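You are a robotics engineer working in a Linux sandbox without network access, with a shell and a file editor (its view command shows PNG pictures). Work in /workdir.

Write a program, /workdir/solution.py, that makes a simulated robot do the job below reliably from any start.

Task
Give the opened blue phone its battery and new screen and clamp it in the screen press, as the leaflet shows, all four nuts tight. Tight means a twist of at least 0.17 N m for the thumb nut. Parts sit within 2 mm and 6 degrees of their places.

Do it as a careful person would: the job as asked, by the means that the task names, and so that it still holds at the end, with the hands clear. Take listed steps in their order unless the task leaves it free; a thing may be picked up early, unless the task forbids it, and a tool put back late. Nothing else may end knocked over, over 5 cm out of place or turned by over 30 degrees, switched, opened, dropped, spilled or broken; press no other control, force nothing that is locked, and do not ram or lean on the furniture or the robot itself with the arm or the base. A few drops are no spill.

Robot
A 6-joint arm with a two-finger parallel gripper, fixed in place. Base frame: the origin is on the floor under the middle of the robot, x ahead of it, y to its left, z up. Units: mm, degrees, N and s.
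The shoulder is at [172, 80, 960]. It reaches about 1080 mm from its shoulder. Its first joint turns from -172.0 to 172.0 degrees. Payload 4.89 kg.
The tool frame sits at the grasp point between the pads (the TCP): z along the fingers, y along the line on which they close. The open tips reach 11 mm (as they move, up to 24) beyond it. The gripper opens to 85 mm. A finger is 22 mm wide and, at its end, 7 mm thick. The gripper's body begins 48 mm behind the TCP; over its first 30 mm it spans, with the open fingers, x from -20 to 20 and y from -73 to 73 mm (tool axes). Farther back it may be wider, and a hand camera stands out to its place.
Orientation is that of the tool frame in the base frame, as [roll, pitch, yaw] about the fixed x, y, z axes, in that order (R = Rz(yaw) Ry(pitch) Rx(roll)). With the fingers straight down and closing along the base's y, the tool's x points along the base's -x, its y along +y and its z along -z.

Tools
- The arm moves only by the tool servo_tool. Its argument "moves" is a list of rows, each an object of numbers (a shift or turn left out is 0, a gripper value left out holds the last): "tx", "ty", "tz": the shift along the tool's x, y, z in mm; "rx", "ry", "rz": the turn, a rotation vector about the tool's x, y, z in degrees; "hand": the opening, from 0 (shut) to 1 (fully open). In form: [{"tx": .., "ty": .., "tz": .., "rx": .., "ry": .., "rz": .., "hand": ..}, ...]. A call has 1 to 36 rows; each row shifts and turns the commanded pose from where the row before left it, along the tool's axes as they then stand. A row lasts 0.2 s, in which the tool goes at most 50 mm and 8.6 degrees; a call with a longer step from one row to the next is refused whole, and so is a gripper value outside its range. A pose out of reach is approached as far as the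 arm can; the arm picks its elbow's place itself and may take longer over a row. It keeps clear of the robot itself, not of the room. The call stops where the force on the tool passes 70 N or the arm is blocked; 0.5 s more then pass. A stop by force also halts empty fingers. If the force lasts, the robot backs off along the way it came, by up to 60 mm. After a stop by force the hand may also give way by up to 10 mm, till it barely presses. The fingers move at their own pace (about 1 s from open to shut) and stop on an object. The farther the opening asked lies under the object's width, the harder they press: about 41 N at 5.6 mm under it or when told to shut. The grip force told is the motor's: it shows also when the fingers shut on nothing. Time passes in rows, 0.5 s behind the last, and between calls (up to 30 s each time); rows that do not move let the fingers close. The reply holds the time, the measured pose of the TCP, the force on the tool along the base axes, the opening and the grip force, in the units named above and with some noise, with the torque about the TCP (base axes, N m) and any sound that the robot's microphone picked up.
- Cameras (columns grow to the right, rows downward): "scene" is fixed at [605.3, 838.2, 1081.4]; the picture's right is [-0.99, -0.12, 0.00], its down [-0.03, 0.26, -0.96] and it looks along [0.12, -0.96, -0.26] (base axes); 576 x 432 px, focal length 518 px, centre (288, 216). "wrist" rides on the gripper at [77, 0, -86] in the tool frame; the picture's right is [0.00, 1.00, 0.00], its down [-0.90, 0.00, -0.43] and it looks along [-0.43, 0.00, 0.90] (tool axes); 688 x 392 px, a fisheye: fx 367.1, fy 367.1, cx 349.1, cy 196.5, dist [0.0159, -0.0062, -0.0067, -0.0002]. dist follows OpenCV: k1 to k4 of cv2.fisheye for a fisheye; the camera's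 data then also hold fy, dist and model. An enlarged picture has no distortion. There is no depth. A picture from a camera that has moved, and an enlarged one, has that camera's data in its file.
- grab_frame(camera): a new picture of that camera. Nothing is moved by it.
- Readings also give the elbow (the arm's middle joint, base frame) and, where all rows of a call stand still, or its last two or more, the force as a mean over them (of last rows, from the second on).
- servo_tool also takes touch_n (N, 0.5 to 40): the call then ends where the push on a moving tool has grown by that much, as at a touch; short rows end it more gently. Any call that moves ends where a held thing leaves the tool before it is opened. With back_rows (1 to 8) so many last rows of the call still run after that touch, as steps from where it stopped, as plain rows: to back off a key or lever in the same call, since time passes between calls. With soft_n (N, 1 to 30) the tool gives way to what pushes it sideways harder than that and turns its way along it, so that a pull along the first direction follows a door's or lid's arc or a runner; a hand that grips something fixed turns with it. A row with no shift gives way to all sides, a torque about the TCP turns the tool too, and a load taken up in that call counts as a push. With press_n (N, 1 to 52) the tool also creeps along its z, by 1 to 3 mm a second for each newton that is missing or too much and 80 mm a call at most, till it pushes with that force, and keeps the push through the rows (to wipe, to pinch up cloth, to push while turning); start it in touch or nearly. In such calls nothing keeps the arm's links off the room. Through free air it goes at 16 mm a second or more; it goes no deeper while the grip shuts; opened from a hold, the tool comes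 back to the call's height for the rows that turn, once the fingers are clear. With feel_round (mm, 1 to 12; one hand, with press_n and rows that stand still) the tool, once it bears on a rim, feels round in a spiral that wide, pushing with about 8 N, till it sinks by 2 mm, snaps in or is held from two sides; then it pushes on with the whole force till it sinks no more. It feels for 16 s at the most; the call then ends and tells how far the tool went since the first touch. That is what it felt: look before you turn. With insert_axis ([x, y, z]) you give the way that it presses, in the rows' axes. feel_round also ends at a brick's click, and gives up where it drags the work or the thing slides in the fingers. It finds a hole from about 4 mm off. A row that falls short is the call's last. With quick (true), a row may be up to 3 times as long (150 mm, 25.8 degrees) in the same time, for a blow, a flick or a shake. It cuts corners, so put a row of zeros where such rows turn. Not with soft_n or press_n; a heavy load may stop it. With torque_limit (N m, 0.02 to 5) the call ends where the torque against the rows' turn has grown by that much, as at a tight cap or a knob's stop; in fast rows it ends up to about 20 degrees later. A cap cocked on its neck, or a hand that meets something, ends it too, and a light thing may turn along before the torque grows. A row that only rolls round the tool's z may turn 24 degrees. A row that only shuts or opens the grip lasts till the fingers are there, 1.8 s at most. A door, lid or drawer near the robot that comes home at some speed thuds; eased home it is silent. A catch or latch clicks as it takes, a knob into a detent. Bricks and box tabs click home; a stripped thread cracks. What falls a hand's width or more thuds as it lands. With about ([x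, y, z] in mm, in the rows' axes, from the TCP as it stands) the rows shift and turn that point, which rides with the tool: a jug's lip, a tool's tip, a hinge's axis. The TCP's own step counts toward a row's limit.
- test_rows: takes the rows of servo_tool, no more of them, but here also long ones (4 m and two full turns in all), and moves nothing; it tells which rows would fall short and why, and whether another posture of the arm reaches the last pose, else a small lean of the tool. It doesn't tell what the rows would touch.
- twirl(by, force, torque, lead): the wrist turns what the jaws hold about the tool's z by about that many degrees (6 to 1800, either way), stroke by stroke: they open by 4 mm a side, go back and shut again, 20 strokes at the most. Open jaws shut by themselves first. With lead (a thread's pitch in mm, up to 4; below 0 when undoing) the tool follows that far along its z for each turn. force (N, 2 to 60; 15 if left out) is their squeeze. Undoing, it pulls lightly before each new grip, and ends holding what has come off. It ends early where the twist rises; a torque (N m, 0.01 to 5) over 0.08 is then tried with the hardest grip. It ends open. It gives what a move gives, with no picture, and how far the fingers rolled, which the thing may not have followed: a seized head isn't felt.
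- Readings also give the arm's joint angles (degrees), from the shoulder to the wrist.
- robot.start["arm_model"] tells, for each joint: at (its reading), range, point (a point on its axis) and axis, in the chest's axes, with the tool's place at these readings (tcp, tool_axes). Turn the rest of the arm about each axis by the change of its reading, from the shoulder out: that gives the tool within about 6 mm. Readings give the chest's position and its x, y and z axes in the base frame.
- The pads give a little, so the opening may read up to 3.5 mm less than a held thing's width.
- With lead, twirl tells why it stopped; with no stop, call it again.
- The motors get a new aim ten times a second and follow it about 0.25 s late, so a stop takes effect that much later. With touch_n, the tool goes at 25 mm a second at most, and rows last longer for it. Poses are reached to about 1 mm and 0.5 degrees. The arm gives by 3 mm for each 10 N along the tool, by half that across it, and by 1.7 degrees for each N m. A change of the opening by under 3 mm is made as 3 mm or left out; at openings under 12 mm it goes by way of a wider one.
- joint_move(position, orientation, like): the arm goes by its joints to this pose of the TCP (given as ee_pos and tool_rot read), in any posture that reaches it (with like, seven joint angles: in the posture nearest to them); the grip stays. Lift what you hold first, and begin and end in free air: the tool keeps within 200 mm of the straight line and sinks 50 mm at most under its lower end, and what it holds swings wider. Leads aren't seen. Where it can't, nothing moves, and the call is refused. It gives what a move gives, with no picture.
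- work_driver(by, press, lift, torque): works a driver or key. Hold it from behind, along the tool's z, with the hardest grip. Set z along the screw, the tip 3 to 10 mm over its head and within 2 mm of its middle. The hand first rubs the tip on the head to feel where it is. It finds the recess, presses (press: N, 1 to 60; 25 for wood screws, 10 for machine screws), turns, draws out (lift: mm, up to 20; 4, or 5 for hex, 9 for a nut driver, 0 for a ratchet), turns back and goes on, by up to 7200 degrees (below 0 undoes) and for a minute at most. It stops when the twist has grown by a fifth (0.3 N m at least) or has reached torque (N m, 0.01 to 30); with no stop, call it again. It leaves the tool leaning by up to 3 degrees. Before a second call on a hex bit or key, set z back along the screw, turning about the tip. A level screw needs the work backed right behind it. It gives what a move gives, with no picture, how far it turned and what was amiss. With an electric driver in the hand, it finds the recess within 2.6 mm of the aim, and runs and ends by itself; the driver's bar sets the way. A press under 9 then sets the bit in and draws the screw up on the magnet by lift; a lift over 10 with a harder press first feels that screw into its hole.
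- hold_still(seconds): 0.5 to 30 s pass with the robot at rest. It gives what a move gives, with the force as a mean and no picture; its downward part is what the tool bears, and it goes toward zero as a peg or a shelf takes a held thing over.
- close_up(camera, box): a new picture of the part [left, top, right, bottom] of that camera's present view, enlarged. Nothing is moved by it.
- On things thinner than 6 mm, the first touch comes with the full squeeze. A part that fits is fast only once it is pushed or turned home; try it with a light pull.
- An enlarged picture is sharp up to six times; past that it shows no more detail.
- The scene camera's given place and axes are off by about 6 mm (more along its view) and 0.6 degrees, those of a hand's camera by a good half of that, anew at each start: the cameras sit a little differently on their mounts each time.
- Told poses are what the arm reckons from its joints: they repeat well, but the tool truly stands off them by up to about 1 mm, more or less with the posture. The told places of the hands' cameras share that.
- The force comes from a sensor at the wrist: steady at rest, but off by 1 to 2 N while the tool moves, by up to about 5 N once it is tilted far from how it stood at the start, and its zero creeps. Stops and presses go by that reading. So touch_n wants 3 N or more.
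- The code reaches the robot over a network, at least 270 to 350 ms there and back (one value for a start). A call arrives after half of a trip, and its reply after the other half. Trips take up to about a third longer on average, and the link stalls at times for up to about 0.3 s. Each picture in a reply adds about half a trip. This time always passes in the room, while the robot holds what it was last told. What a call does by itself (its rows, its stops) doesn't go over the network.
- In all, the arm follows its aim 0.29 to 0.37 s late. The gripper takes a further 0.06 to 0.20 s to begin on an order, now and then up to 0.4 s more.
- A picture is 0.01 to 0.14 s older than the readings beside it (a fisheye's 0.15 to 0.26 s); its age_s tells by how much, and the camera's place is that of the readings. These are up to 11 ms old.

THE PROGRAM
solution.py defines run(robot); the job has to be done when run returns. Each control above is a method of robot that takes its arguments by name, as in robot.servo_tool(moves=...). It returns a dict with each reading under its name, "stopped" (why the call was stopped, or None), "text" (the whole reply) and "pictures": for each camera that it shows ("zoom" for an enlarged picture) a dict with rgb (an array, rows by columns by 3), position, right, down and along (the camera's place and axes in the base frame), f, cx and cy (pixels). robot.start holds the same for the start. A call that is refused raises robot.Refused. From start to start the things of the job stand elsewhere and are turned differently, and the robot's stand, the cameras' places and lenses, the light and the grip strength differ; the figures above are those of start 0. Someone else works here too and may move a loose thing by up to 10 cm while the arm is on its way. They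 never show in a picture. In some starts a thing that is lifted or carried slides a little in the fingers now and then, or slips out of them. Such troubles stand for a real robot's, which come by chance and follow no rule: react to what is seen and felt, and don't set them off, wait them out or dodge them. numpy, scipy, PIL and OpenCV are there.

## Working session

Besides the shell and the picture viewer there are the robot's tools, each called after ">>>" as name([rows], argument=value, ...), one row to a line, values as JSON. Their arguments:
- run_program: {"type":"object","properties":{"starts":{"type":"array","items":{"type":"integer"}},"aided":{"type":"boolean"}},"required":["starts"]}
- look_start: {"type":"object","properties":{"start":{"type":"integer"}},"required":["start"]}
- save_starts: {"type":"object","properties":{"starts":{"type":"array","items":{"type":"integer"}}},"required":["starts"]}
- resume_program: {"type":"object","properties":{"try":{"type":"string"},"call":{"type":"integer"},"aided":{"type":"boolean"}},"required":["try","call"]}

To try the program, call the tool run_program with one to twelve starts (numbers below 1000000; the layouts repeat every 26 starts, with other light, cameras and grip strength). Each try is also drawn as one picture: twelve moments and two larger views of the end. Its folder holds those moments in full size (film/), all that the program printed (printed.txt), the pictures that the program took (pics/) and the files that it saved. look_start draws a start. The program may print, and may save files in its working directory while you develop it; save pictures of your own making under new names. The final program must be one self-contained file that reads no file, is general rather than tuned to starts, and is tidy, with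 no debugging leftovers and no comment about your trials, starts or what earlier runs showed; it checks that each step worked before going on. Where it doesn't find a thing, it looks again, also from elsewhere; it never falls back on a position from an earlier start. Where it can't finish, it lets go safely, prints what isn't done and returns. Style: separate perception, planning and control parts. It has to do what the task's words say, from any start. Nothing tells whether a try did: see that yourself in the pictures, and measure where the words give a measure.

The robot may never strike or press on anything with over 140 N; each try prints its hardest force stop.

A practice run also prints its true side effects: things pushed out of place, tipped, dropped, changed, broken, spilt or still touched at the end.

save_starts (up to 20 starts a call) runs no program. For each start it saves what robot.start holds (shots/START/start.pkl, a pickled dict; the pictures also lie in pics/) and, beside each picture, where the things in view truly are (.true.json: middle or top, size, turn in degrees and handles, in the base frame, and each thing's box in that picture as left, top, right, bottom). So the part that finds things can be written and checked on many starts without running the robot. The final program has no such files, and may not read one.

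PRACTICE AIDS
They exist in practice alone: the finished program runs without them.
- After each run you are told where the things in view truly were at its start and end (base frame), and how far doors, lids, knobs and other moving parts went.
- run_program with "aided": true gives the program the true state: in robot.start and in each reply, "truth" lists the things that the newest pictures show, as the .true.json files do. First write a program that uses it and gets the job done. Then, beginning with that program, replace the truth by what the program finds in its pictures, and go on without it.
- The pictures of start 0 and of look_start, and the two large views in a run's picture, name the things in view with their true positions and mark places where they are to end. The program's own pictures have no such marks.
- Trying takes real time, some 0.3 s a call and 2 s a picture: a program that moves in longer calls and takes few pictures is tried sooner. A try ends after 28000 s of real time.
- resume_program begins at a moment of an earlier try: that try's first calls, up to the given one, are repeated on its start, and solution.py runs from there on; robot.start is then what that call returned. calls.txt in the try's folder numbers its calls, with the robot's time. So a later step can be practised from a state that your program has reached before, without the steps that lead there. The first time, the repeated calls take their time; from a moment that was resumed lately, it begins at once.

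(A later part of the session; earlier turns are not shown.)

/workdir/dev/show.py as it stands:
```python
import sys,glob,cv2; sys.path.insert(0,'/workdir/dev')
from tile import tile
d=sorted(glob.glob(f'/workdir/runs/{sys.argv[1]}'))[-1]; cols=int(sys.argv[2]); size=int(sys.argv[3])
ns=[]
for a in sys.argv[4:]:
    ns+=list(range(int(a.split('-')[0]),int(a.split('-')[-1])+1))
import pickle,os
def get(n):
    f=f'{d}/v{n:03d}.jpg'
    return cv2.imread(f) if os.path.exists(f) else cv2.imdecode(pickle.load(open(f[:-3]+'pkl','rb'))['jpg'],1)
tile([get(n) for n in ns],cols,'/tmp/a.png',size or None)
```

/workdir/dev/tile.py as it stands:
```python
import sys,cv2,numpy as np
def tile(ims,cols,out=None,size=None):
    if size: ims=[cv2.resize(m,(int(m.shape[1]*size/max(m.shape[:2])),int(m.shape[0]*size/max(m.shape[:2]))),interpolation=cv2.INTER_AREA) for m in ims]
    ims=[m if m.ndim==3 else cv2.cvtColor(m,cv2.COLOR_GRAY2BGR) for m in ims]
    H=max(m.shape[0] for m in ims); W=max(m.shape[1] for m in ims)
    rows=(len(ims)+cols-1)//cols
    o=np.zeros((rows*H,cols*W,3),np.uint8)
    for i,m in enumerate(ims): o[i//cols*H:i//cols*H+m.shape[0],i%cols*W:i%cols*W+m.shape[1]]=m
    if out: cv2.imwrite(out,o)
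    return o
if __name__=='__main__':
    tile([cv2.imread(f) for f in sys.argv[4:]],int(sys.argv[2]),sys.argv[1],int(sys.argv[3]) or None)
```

```bash
cd /workdir; f() { awk -v a=$2 -v b=$3 '{t=substr($1,2)+0} t>=a && t<=b' runs/$1/log.txt; }; f 029_start65 940 1281 | grep -v "  views\|stroke\|stock" | cut -c1-170 | head -70; python dev/show.py 029_start65 4 420 155 156 175 185 195 205 206 207
```

```text
[946s]   ! stopped in row 7: the force on the tool changed by as much as was asked; the commanded pose now lies on the row's line, as far along as the tool got
[946s] set down <0.50 0.42 0.41 r -0.0 0.1 yaw 0.10> [-0.6  0.9 -0.8]
[967s] located press plate [938.68  48.13 763.06] 35 [(0.86, <938.93 48.58 751.06 r 0.0 0.0 yaw 0.14>, 0), (0.86, <938.93 48.58 751.06 r -0.0 -0.0 yaw -179.86>, 0)]
[967s] plan fit press plate (-89.99999999999999, array([0., 0., 0.])) [ 0.   0.  13.2] 8 0
[977s] v116 see press plate <939.23 47.38 750.92 r 0.0 0.0 yaw 0.04> 0.91 <0.30 -1.21 -0.14 r 0.0 0.0 yaw -0.10>
[982s] gripped 58.1 36.6 [-2.2  1.6  1.6]
[986s] v117 see press plate <807.64 -215.91 831.07 r -0.3 -0.1 yaw 66.54> 0.75 <0.06 0.21 -0.05 r -0.2 0.0 yaw -0.00>
[986s] v117 see press base <807.74 -216.03 756.90 r 0.0 0.0 yaw 66.75> 0.97 <-0.38 -0.18 -0.01 r 0.0 0.0 yaw -0.00>
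[990s] v118 see press plate <808.27 -216.08 800.13 r -0.2 -0.0 yaw 67.06> 0.8 <-0.00 0.06 -0.04 r 0.0 0.0 yaw 0.03>
[990s] v118 see press base <807.64 -215.78 756.94 r 0.0 0.0 yaw 66.76> 0.96 <0.19 0.19 0.04 r 0.0 0.0 yaw 0.01>
[997s] down <-0.34 -0.04 -0.29 r -0.3 -0.0 yaw 0.03> [-2.   1.   1.8]
[1003s] v119 see press base <807.84 -215.57 757.02 r 0.0 0.0 yaw 66.77> 0.92 <0.26 -0.10 0.08 r 0.0 0.0 yaw 0.01>
[1003s] v119 see press plate <807.29 -215.11 790.46 r -0.3 -0.3 yaw 66.76> 0.96 <0.21 0.69 0.44 r -0.4 -0.1 yaw -0.01>
[1003s] placed press plate <0.21 0.69 0.44 r -0.4 -0.1 yaw -0.01> 0.96
[1003s] v119 see press plate <807.97 -215.41 790.02 r 0.0 0.0 yaw 66.73> 0.9 <0.20 -0.06 0.00 r 0.0 0.0 yaw -0.03>
[1007s] v120 see clamp bar <663.48 -463.54 753.04 r 0.0 0.0 yaw 11.15> 0.94 <0.15 -1.32 -0.02 r 0.0 0.0 yaw -0.11>
[1007s] free <0.23 0.01 -0.83 r -1.0 1.0 yaw -0.22> 0.96 1.04
[1007s] plan fit clamp bar (-89.99999999999999, array([0., 0., 0.])) [ 0.    0.   16.19] 8 0
[1015s] v121 see clamp bar <663.71 -463.38 753.10 r 0.0 0.0 yaw 11.16> 0.95 <0.25 0.11 0.05 r 0.0 0.0 yaw 0.01>
[1020s] gripped 16.0 37.0 [-1.1  0.5 -1.3]
[1022s] INJECT 4 clamp bar 2 [ 674.8 -437.2  846.2]
[1022s] TROUBLE Trouble('the part slipped out of the fingers')
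[1065s] located clamp bar [ 663.92 -462.31  763.06] 35 [(0.95, <664.04 -462.74 753.06 r -0.0 -0.0 yaw -169.49>, 0), (0.95, <664.04 -462.74 753.06 r 0.0 0.0 yaw 10.51>, 0)
[1065s] plan fit clamp bar (89.99999999999999, array([0., 0., 0.])) [ 0.    0.   16.19] 8 0
[1075s] v130 see clamp bar <664.20 -463.20 753.00 r -0.0 -0.0 yaw -169.48> 0.95 <-0.08 0.48 -0.05 r 0.0 0.0 yaw 0.01>
[1080s] gripped 16.0 36.6 [-0.5  0.5 -1.4]
[1084s] v131 see clamp bar <778.72 -202.55 829.29 r -0.3 -0.2 yaw 157.03> 0.94 <-0.06 -0.12 -0.02 r 0.1 0.0 yaw 0.16>
[1084s] v131 see press base <807.63 -216.52 756.86 r 0.0 0.0 yaw 66.73> 0.86 <-0.95 -0.18 -0.16 r 0.0 0.0 yaw -0.03>
[1086s] v132 see clamp bar <778.40 -203.76 824.86 r 0.2 0.4 yaw 156.57> 0.95 <-0.02 0.02 -0.02 r 0.1 0.0 yaw 0.04>
[1086s] v132 see press base <807.58 -216.55 756.80 r 0.0 0.0 yaw 66.72> 0.86 <-0.05 0.03 -0.06 r 0.0 0.0 yaw -0.01>
[1093s] down <0.24 0.52 -0.36 r -0.2 0.0 yaw 0.12> [-1.   0.9  2.1]
[1099s] v133 see press base <807.70 -216.27 756.57 r 0.0 0.0 yaw 66.70> 0.83 <0.30 -0.00 -0.23 r 0.0 0.0 yaw -0.02>
[1099s] v133 see clamp bar <778.59 -203.94 800.22 r -0.1 -0.3 yaw 156.55> 0.95 <-0.38 0.18 0.65 r -0.2 -0.0 yaw -0.15>
[1099s] placed clamp bar <-0.38 0.18 0.65 r -0.2 -0.0 yaw -0.15> 0.95
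[1099s] v133 see clamp bar <778.50 -204.12 799.57 r 0.0 0.0 yaw 156.55> 0.93 <-0.37 0.39 0.00 r 0.0 0.0 yaw -0.15>
[1104s] v134 see clamp bar <874.93 -361.24 753.09 r 0.0 0.0 yaw 91.12> 0.93 <-0.55 0.08 0.03 r 0.0 0.0 yaw -0.09>
[1104s] free <0.08 0.06 0.00 r -0.3 1.2 yaw 0.04> 0.87 1.03
[1104s] plan fit clamp bar (-89.99999999999999, array([0., 0., 0.])) [ 0.    0.   16.19] 8 0
[1111s] v135 see clamp bar <875.03 -361.15 753.14 r 0.0 0.0 yaw 91.14> 0.95 <0.08 -0.10 0.06 r 0.0 0.0 yaw 0.01>
[1116s] gripped 16.0 36.7 [-1.4  1.1 -1.1]
[1121s] v136 see clamp bar <837.10 -229.25 829.56 r -0.2 -0.2 yaw -23.25> 0.95 <0.07 -0.14 0.01 r -0.3 0.0 yaw 0.12>
[1121s] v136 see press base <807.99 -216.56 756.62 r 0.0 0.0 yaw 66.75> 0.86 <-0.15 -0.38 0.04 r 0.0 0.0 yaw 0.05>
[1123s] v137 see clamp bar <837.57 -229.18 824.76 r 0.1 0.1 yaw -23.21> 0.95 <0.02 0.06 -0.00 r -0.1 0.0 yaw 0.04>
[1123s] v137 see press base <808.03 -216.59 756.65 r 0.0 0.0 yaw 66.77> 0.86 <-0.02 -0.05 0.03 r 0.0 0.0 yaw 0.02>
[1128s] down <-0.11 0.23 -0.41 r 0.0 -0.1 yaw -0.09> [-1.8  1.1  2. ]
[1135s] v138 see press base <807.77 -216.45 756.60 r 0.0 0.0 yaw 66.79> 0.88 <0.02 0.30 -0.05 r 0.0 0.0 yaw 0.02>
[1135s] v138 see clamp bar <837.46 -229.22 800.43 r -0.0 0.0 yaw -23.22> 0.96 <0.33 -0.03 0.83 r -0.0 0.0 yaw -0.02>
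[1135s] placed clamp bar <0.33 -0.03 0.83 r -0.0 0.0 yaw -0.02> 0.96
[1135s] v138 see clamp bar <837.39 -229.35 799.60 r 0.0 0.0 yaw -23.23> 0.91 <0.31 -0.18 0.00 r 0.0 0.0 yaw -0.03>
[1139s] v139 see thumb nut <601.57 -491.15 757.08 r 0.0 0.0 yaw 0.00> 0.89 <-0.24 -1.04 0.03 r 0.0 0.0 yaw 0.00>
[1139s] free <-0.14 0.15 0.67 r 0.2 0.1 yaw 0.00> 0.9 1.03
[1139s] plan fit thumb nut (-59.999999999999986, array([0., 0., 0.])) [ 0.    0.   13.72] 8 0
[1145s] v140 see thumb nut <601.30 -491.31 757.11 r 0.0 0.0 yaw 0.00> 0.9 <-0.27 -0.17 0.03 r 0.0 0.0 yaw 0.00>
[1150s] gripped 23.5 37.0 [-0.9  0.6 -1.3]
[1154s] v141 see thumb nut <796.32 -162.25 833.73 r -0.1 -0.3 yaw 36.56> 0.9 <0.07 -0.07 0.02 r -0.1 -0.0 yaw 0.00>
[1154s] v141 see press base <808.81 -216.22 756.63 r 0.0 0.0 yaw 66.80> 0.88 <0.63 -0.87 0.03 r 0.0 0.0 yaw 0.00>
[1157s] v142 see thumb nut <797.34 -162.29 828.43 r -0.2 0.1 yaw 36.92> 0.88 <0.01 -0.01 -0.00 r -0.1 -0.0 yaw 0.00>
[1157s] v142 see press base <808.66 -216.01 756.65 r 0.0 0.0 yaw 66.78> 0.89 <0.13 0.23 0.02 r 0.0 0.0 yaw -0.02>
[1161s]   ! stopped in row 4: the force on the tool changed by as much as was asked; the commanded pose now lies on the row's line, as far along as the tool got
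[1161s] down <0.81 -0.24 -0.78 r 0.2 -0.1 yaw -0.22> [-1.2  0.8 -0.6]
[1241s] v143 see press base <807.79 -216.24 756.48 r 0.0 0.0 yaw 66.68> 0.87 <-0.55 0.71 -0.17 r 0.0 0.0 yaw -0.10>
[1241s] v143 see thumb nut <796.29 -161.87 814.34 r 0.1 0.1 yaw 36.68> 0.89 <0.28 0.26 0.86 r 0.1 0.1 yaw 0.00>
[1241s] placed thumb nut <0.28 0.26 0.86 r 0.1 0.1 yaw 0.00> 0.89
[1241s] v143 see thumb nut <795.91 -161.88 813.48 r 0.0 0.0 yaw 36.68> 0.83 <-0.03 0.47 0.00 r 0.0 0.0 yaw -0.00>
[1247s] v144 see thumb nut <779.26 -396.60 757.09 r 0.0 0.0 yaw 0.00> 0.87 <0.20 -0.43 0.03 r 0.0 0.0 yaw 0.00>
[1247s] free <-0.21 0.14 0.86 r 0.1 0.5 yaw 0.00> 0.89 1.0
[1247s] plan fit thumb nut (-30.00000000000003, array([0., 0., 0.])) [ 0.    0.   13.72] 8 0
[1254s] v145 see thumb nut <779.18 -396.57 757.10 r 0.0 0.0 yaw 0.00> 0.92 <-0.08 0.03 0.01 r 0.0 0.0 yaw 0.00>
[1258s] gripped 23.5 36.9 [-1.5  0.3 -1.5]
[1261s] INJECT 5 thumb nut 7 [ 818.8 -269.5  851. ]
```

View /tmp/a.png

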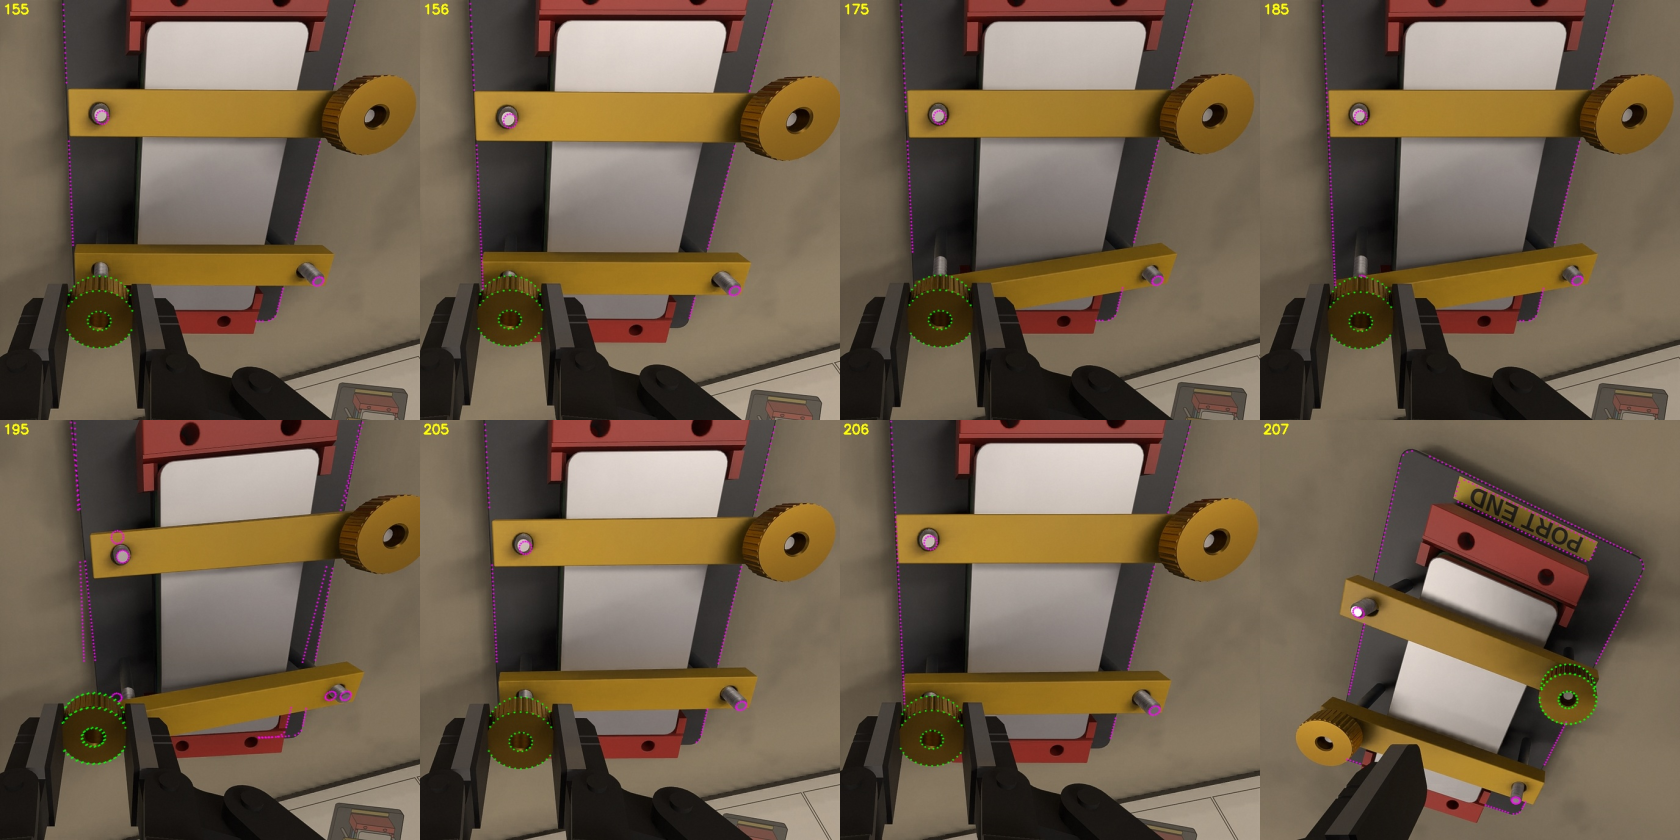

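```bash
cd /workdir; f() { awk -v a=$2 -v b=$3 '{t=substr($1,2)+0} t>=a && t<=b' runs/$1/log.txt; }; f 029_start65 1325 1335 | cut -c1-150; echo; f 029_start73 380 1000 | grep "INJECT\|TROUBLE\|  views\|plan \|placed" | cut -c1-170; echo; f 029_start75 2150 4555 | grep "INJECT\|TROUBLE\|  views\|plan \|placed\|planned.*False" | cut -c1-175
```

```text
[1325s]   ! stopped in row 4: the force on the tool changed by as much as was asked; the commanded pose now lies on the row's line, as far along as th
[1325s] down <0.03 -0.75 -1.08 r -0.1 -0.0 yaw -0.01> [-2.4 -0.4 -2.6]
[1327s] stroke 170.88 None [-3.  -1.7  0.3] 0.01 [-0.08 -0.02  3.17]
[1334s] TROUBLE Trouble('the nut is no longer on its stud')

[411s] placed end stop <0.09 0.05 0.09 r 0.0 -0.4 yaw -0.04> 0.94
[416s] plan park end stop (89.99999999999999, array([ 0., 20., -0.])) [0.   8.27 8.97] 8 0 <796.71 -481.47 772.09 r 0.0 0.0 yaw 10.13>
[433s] INJECT 3 end stop 3 [ 836.  -495.8  856.5]
[433s] TROUBLE Trouble('the part slipped out of the fingers')
[495s]   views 51-53 best 0.83 at [ 858.04 -531.46  750.11] 90 truth ([859.0, -530.0, 754.0], 90, 'err 2')
[516s]   views 54-56 best 0.90 at [ 857.94 -531.57  750.26] 90 truth ([859.0, -530.0, 754.0], 90, 'err 2')
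[516s] plan rescue end stop w 70.0 bite 16 slack 8 (21.094601555792593, array([  0.21, -32.  ,   0.  ])) (59.99999999999999, array([ 0. , 57.8, -0. ])) <813.03 -455.52 77
[568s]   views 57-59 best 0.97 at [ 812.77 -456.49  757.09] 0 truth ([816.0, -452.0, 757.0], 0, 'err 6')
[568s] plan fit end stop (-89.99999999999999, array([0., 0., 0.])) [0.   0.   8.19] 8 0
[608s] placed end stop <0.14 0.20 -0.50 r -0.1 -0.0 yaw -0.08> 0.95
[614s] plan fit thick pad (-89.99999999999999, array([0., 0., 0.])) [ 0.   0.  13.2] 8 0
[644s] placed thick pad <0.17 -0.67 -0.43 r -0.4 0.1 yaw 0.05> 0.82
[648s] plan fit opened phone (89.99999999999999, array([0., 0., 0.])) [ 0.   0.  13.2] 8 0
[682s] placed opened phone <-0.06 0.54 0.86 r -0.3 -0.1 yaw 0.10> 0.94
[687s] plan fit flat battery (89.99999999999999, array([0., 0., 0.])) [ 0.    0.   20.23] 8 0
[701s] INJECT 4 flat battery 8 [731.9 -97.9 843.4]
[701s] TROUBLE Trouble('the part slipped out of the fingers')
[756s]   views 81-83 best 1.13 at [699.74   2.75 758.65] 0 truth ([700.0, 3.0, 759.0], 0, 'err 0')
[756s] plan fit flat battery (89.99999999999999, array([0., 0., 0.])) [ 0.    0.   20.23] 8 0
[795s] placed flat battery <0.40 0.05 0.67 r 0.2 0.0 yaw -0.03> 0.9
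[795s] TROUBLE Trouble('no new screen was found')
[846s]   views 94-96 best 1.18 at [659.47   1.95 754.52] 0 truth ([659.0, 2.0, 755.0], 0, 'err 0')
[846s] plan fit new screen (89.99999999999999, array([0., 0., 0.])) [ 0.    0.   17.96] 8 0
[866s] INJECT 5 new screen 10 [ 778.8 -231.1  844. ]
[866s] TROUBLE Trouble('the part slipped out of the fingers')
[916s]   views 103-105 best 1.16 at [ 732.45 -141.61  743.44] 0 truth ([733.0, -141.0, 743.0], 0, 'err 1')
[916s] plan fit new screen (89.99999999999999, array([0., 0., 0.])) [ 0.    0.   17.96] 8 0
[961s] placed new screen <-0.15 0.65 -0.26 r 0.4 0.1 yaw 0.12> 0.96
[966s] plan fit top pad (-89.99999999999999, array([0., 0., 0.])) [ 0.   0.  13.2] 8 0
[982s] INJECT 6 top pad 11 [ 790.7 -256.8  843.3]
[982s] TROUBLE Trouble('the part slipped out of the fingers')

[2168s] placed clamp bar <0.38 -0.10 0.52 r -0.1 -0.0 yaw 0.04> 0.91
[2173s] plan fit thumb nut (-30.00000000000003, array([0., 0., 0.])) [ 0.    0.   13.72] 8 0
[2187s] INJECT 12 thumb nut 5 [ 789.6 -195.1  844.4]
[2187s] TROUBLE Trouble('the part slipped out of the fingers')
[2228s]   views 240-242 best 0.85 at [ 710.73 -193.7   747.12] 180 truth ([711.0, -194.0, 749.0], 180, 'err 0')
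[2228s] plan rescue thumb nut w 24.0 bite 5.5 slack 8 (-0.07745115933275144, array([ -0.37, -24.  ,   0.  ])) (-90.00000000000001, array([ 0., 59., -0.])) <696.63 -286.01 752.
[2253s] TROUBLE Trouble('the part slipped out of the fingers')
[2295s]   views 248-250 best 0.70 at [ 733.8  -149.43  763.35] 90 truth ([709.0, -207.0, 749.0], 180, 'err 63')
[2317s]   views 251-253 best 0.55 at [ 730.29 -149.93  764.49] 85 truth ([709.0, -207.0, 749.0], 180, 'err 61')
[2338s]   views 254-256 best 0.91 at [ 708.41 -206.71  747.9 ] 176 truth ([709.0, -207.0, 749.0], 180, 'err 1')
[2338s] plan rescue thumb nut w 24.0 bite 5.5 slack 8 (46.93936778060817, array([ -0.74, -24.  ,   0.  ])) (-90.00000000000001, array([ 0., 59., -0.])) <716.87 -289.81 753.80 
[2370s] TROUBLE Trouble('the part slipped out of the fingers')
[2414s]   views 262-264 best 0.85 at [ 689.99 -276.07  747.17] 179 truth ([690.0, -276.0, 749.0], 180, 'err 0')
[2414s] plan shove thumb nut [<714.19 -290.04 766.39 r 155.9 90.0 yaw 60.00>, <679.55 -270.04 766.39 r 155.9 90.0 yaw 60.00>]
[2472s]   views 270-272 best 0.84 at [ 659.11 -256.21  747.08] 180 truth ([659.0, -256.0, 749.0], 180, 'err 0')
[2472s] plan shove thumb nut [<651.70 -283.87 766.39 r 23.5 178.5 yaw 165.00>, <662.05 -245.23 766.39 r 23.5 178.5 yaw 165.00>]
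[2533s]   views 278-280 best 0.84 at [ 668.58 -221.7   747.34] 179 truth ([669.0, -222.0, 749.0], 180, 'err 1')
[2533s] plan rescue thumb nut w 24.0 bite 5.5 slack 8 (-99.9943960513548, array([  0.05, -24.  ,   0.  ])) (-90.00000000000001, array([-0., 59.,  0.])) <665.23 -258.22 753.62 
[2587s]   views 281-283 best 0.97 at [ 665.31 -263.55  753.63] 90 truth ([666.0, -266.0, 754.0], 90, 'err 3')
[2587s] plan rescue thumb nut w 24.0 bite 10 slack 8 (88.84971483556589, array([-0., 40.,  0.])) (-30.00000000000003, array([  0., -38.,   0.])) <681.12 -276.91 755.89 r 0.0 -
[2648s]   views 284-286 best 1.02 at [ 678.87 -276.26  750.74] 0 truth ([679.0, -276.0, 749.0], 0, 'err 0')
[2648s] plan fit thumb nut (89.99999999999999, array([0., 0., 0.])) [ 0.    0.   13.72] 8 0
[2764s] placed thumb nut <-0.16 -0.15 0.44 r -0.0 0.1 yaw -0.00> 0.73
[2784s]   views 291-293 best 1.12 at [ 963.77 -463.34  750.74] 0 truth ([964.0, -463.0, 749.0], 0, 'err 0')
[2784s] plan park thumb nut (-14.999999999999998, array([ 0., 24., -0.])) [ 9.32 -2.5  14.42] 8 0 <839.60 -408.29 755.89 r 0.0 0.0 yaw 179.50>
[2804s] TROUBLE Trouble('the part slipped out of the fingers')
[2851s]   views 300-302 best 0.79 at [ 911.75 -392.39  747.23] 179 truth ([912.0, -392.0, 749.0], 180, 'err 0')
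[2873s]   views 303-305 best 0.90 at [ 911.78 -392.28  747.14] 179 truth ([912.0, -392.0, 749.0], 180, 'err 0')
[2873s] plan rescue thumb nut w 24.0 bite 5.5 slack 8 (46.7229016717524, array([  0.38, -24.  ,   0.  ])) (-120.00000000000001, array([ 0., 59., -0.])) <786.32 -336.52 752.99 
[2936s]   views 306-308 best 0.94 at [ 784.34 -341.37  753.  ] 90 truth ([784.0, -343.0, 754.0], 90, 'err 2')
[2936s] plan rescue thumb nut w 24.0 bite 10 slack 8 (60.50333024717968, array([-0., 32.,  0.])) (-30.00000000000003, array([  0., -38.,   0.])) <798.71 -356.06 755.89 r -0.0 
[2995s]   views 309-311 best 1.07 at [ 794.41 -354.09  750.74] 0 truth ([795.0, -354.0, 749.0], 0, 'err 1')
[2995s] plan fit thumb nut (-45.00000000000002, array([0., 0., 0.])) [ 0.    0.   13.72] 8 0
[3015s] TROUBLE Trouble('the part slipped out of the fingers')
[3058s]   views 318-320 best 0.43 at [ 846.24 -160.97  802.34] 95 truth ([848.0, -195.0, 806.0], 0, 'err 34')
[3078s]   views 321-323 best 0.45 at [ 760.87 -434.38  757.85] 15 truth ([762.0, -434.0, 749.0], 0, 'err 1')
[3148s]   views 330-335 best 0.54 at [ 734.06 -139.74  760.59] 100 truth ([848.0, -195.0, 806.0], 0, 'err 127')
[3170s]   views 336-338 best 0.55 at [ 789.7  -114.61  804.32] 61 truth ([848.0, -195.0, 806.0], 0, 'err 99')
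[3210s]   views 339-344 best 0.59 at [ 848.5  -169.14  805.46] 67 truth ([848.0, -195.0, 806.0], 0, 'err 26')
[3233s]   views 345-347 best 0.44 at [ 858.91 -292.21  757.25] 174 truth ([859.0, -291.0, 749.0], 0, 'err 1')
[3271s]   views 348-353 best 0.70 at [ 731.08 -141.55  767.94] 56 truth ([848.0, -195.0, 806.0], 0, 'err 129')
[3293s]   views 354-356 best 0.52 at [ 734.28 -147.95  766.  ] 91 truth ([848.0, -195.0, 806.0], 0, 'err 123')
[3313s]   views 357-359 best 0.53 at [ 734.69 -156.82  763.98] 77 truth ([848.0, -195.0, 806.0], 0, 'err 120')
[3313s] TROUBLE Trouble('the thumb nut is not where it was')
[3380s]   views 365-370 best 0.54 at [ 735.55 -129.84  762.03] 87 truth ([848.0, -195.0, 806.0], 0, 'err 130')
[3401s]   views 371-373 best 0.43 at [ 761.28 -434.59  757.97] 16 truth ([762.0, -434.0, 749.0], 0, 'err 1')
[3472s]   views 380-385 best 0.53 at [ 731.81 -127.26  762.86] 79 truth ([848.0, -195.0, 806.0], 0, 'err 134')
[3493s]   views 386-388 best 0.50 at [ 734.08 -139.13  761.22] 102 truth ([848.0, -195.0, 806.0], 0, 'err 127')
[3530s]   views 389-394 best 0.66 at [ 733.81 -118.63  765.61] 55 truth ([848.0, -195.0, 806.0], 0, 'err 137')
[3551s]   views 395-397 best 0.50 at [ 793.93 -115.35  805.25] 113 truth ([848.0, -195.0, 806.0], 0, 'err 96')
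[3588s]   views 398-403 best 0.71 at [ 728.05 -154.22  762.77] 123 truth ([848.0, -195.0, 806.0], 0, 'err 127')
[3608s]   views 404-406 best 0.52 at [ 730.09 -150.44  767.19] 89 truth ([848.0, -195.0, 806.0], 0, 'err 126')
[3644s]   views 407-412 best 0.65 at [ 732.49 -135.12  762.57] 106 truth ([848.0, -195.0, 806.0], 0, 'err 130')
[3644s] TROUBLE Trouble('the thumb nut is not where it was')
[3708s]   views 418-423 best 0.66 at [ 732.68 -135.02  763.07] 102 truth ([848.0, -195.0, 806.0], 0, 'err 130')
[3728s]   views 424-426 best 0.46 at [ 760.8  -434.35  757.85] 15 truth ([762.0, -434.0, 749.0], 0, 'err 1')
[3794s]   views 433-438 best 0.56 at [ 733.65 -144.89  760.3 ] 99 truth ([848.0, -195.0, 806.0], 0, 'err 125')
[3814s]   views 439-441 best 0.45 at [ 783.57 -177.75  804.41] 58 truth ([848.0, -195.0, 806.0], 0, 'err 67')
[3853s]   views 442-447 best 0.63 at [ 725.99 -151.48  762.54] 113 truth ([848.0, -195.0, 806.0], 0, 'err 130')
[3873s]   views 448-450 best 0.12 at [ 710.66 -137.91  777.78] 128 truth ([848.0, -195.0, 806.0], 0, 'err 149')
[3896s]   views 451-453 best 0.50 at [ 789.88 -115.57  804.97] 66 truth ([848.0, -195.0, 806.0], 0, 'err 98')
[3916s]   views 454-456 best 0.47 at [ 858.55 -292.23  757.88] 168 truth ([859.0, -291.0, 749.0], 0, 'err 1')
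[3940s]   views 457-459 best 0.12 at [647.39 161.74 830.26] 45 truth ([848.0, -195.0, 806.0], 0, 'err 409')
[3959s]   views 460-462 best 0.48 at [ 761.99 -431.87  762.89] 17 truth ([762.0, -434.0, 749.0], 0, 'err 2')
[3983s]   views 463-465 best 0.12 at [728.92 -44.32 793.21] 124 truth ([848.0, -195.0, 806.0], 0, 'err 192')
[4020s]   views 466-471 best 0.60 at [ 506.02 -478.01  838.01] 138 truth ([762.0, -434.0, 749.0], 0, 'err 260')
[4041s]   views 472-474 best 0.43 at [806.   -73.51 821.67] 109 truth ([848.0, -195.0, 806.0], 0, 'err 129')
[4061s]   views 475-477 best 0.83 at [ 772.38 -411.97  753.36] 90 truth ([771.0, -411.0, 754.0], 90, 'err 2')
[4083s]   views 478-480 best 0.89 at [ 772.6  -411.82  753.54] 92 truth ([771.0, -411.0, 754.0], 90, 'err 2')
[4083s] plan rescue thumb nut w 24.0 bite 4 slack 8 (160.12851216559886, array([-30.04,   0.  ,   0.  ])) (-120.00000000000001, array([ 0., 59., -0.])) <778.93 -351.02 755.89 
[4143s]   views 481-483 best 1.05 at [ 775.53 -356.07  750.74] 0 truth ([776.0, -356.0, 749.0], 0, 'err 0')
[4143s] plan fit thumb nut (119.99999999999999, array([0., 0., 0.])) [ 0.    0.   13.72] 8 0
[4270s] placed thumb nut <-0.28 -0.27 0.34 r -0.0 0.1 yaw -0.00> 0.74
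[4276s] plan fit thumb nut (-45.00000000000002, array([0., 0., 0.])) [ 0.    0.   13.72] 8 0
[4382s] placed thumb nut <0.22 -0.12 0.74 r 0.1 0.1 yaw 0.00> 0.81
[4388s] plan fit thumb nut (-30.00000000000003, array([0., 0., 0.])) [ 0.    0.   13.72] 8 0
[4402s] TROUBLE Trouble('the part slipped out of the fingers')
[4443s]   views 500-502 best 1.09 at [ 860.57 -279.63  750.74] 0 truth ([861.0, -279.0, 749.0], 0, 'err 1')
[4443s] plan fit thumb nut (-30.00000000000003, array([0., 0., 0.])) [ 0.    0.   13.72] 8 0
[4549s] placed thumb nut <0.25 0.10 0.66 r 0.0 0.2 yaw 0.00> 0.84
```

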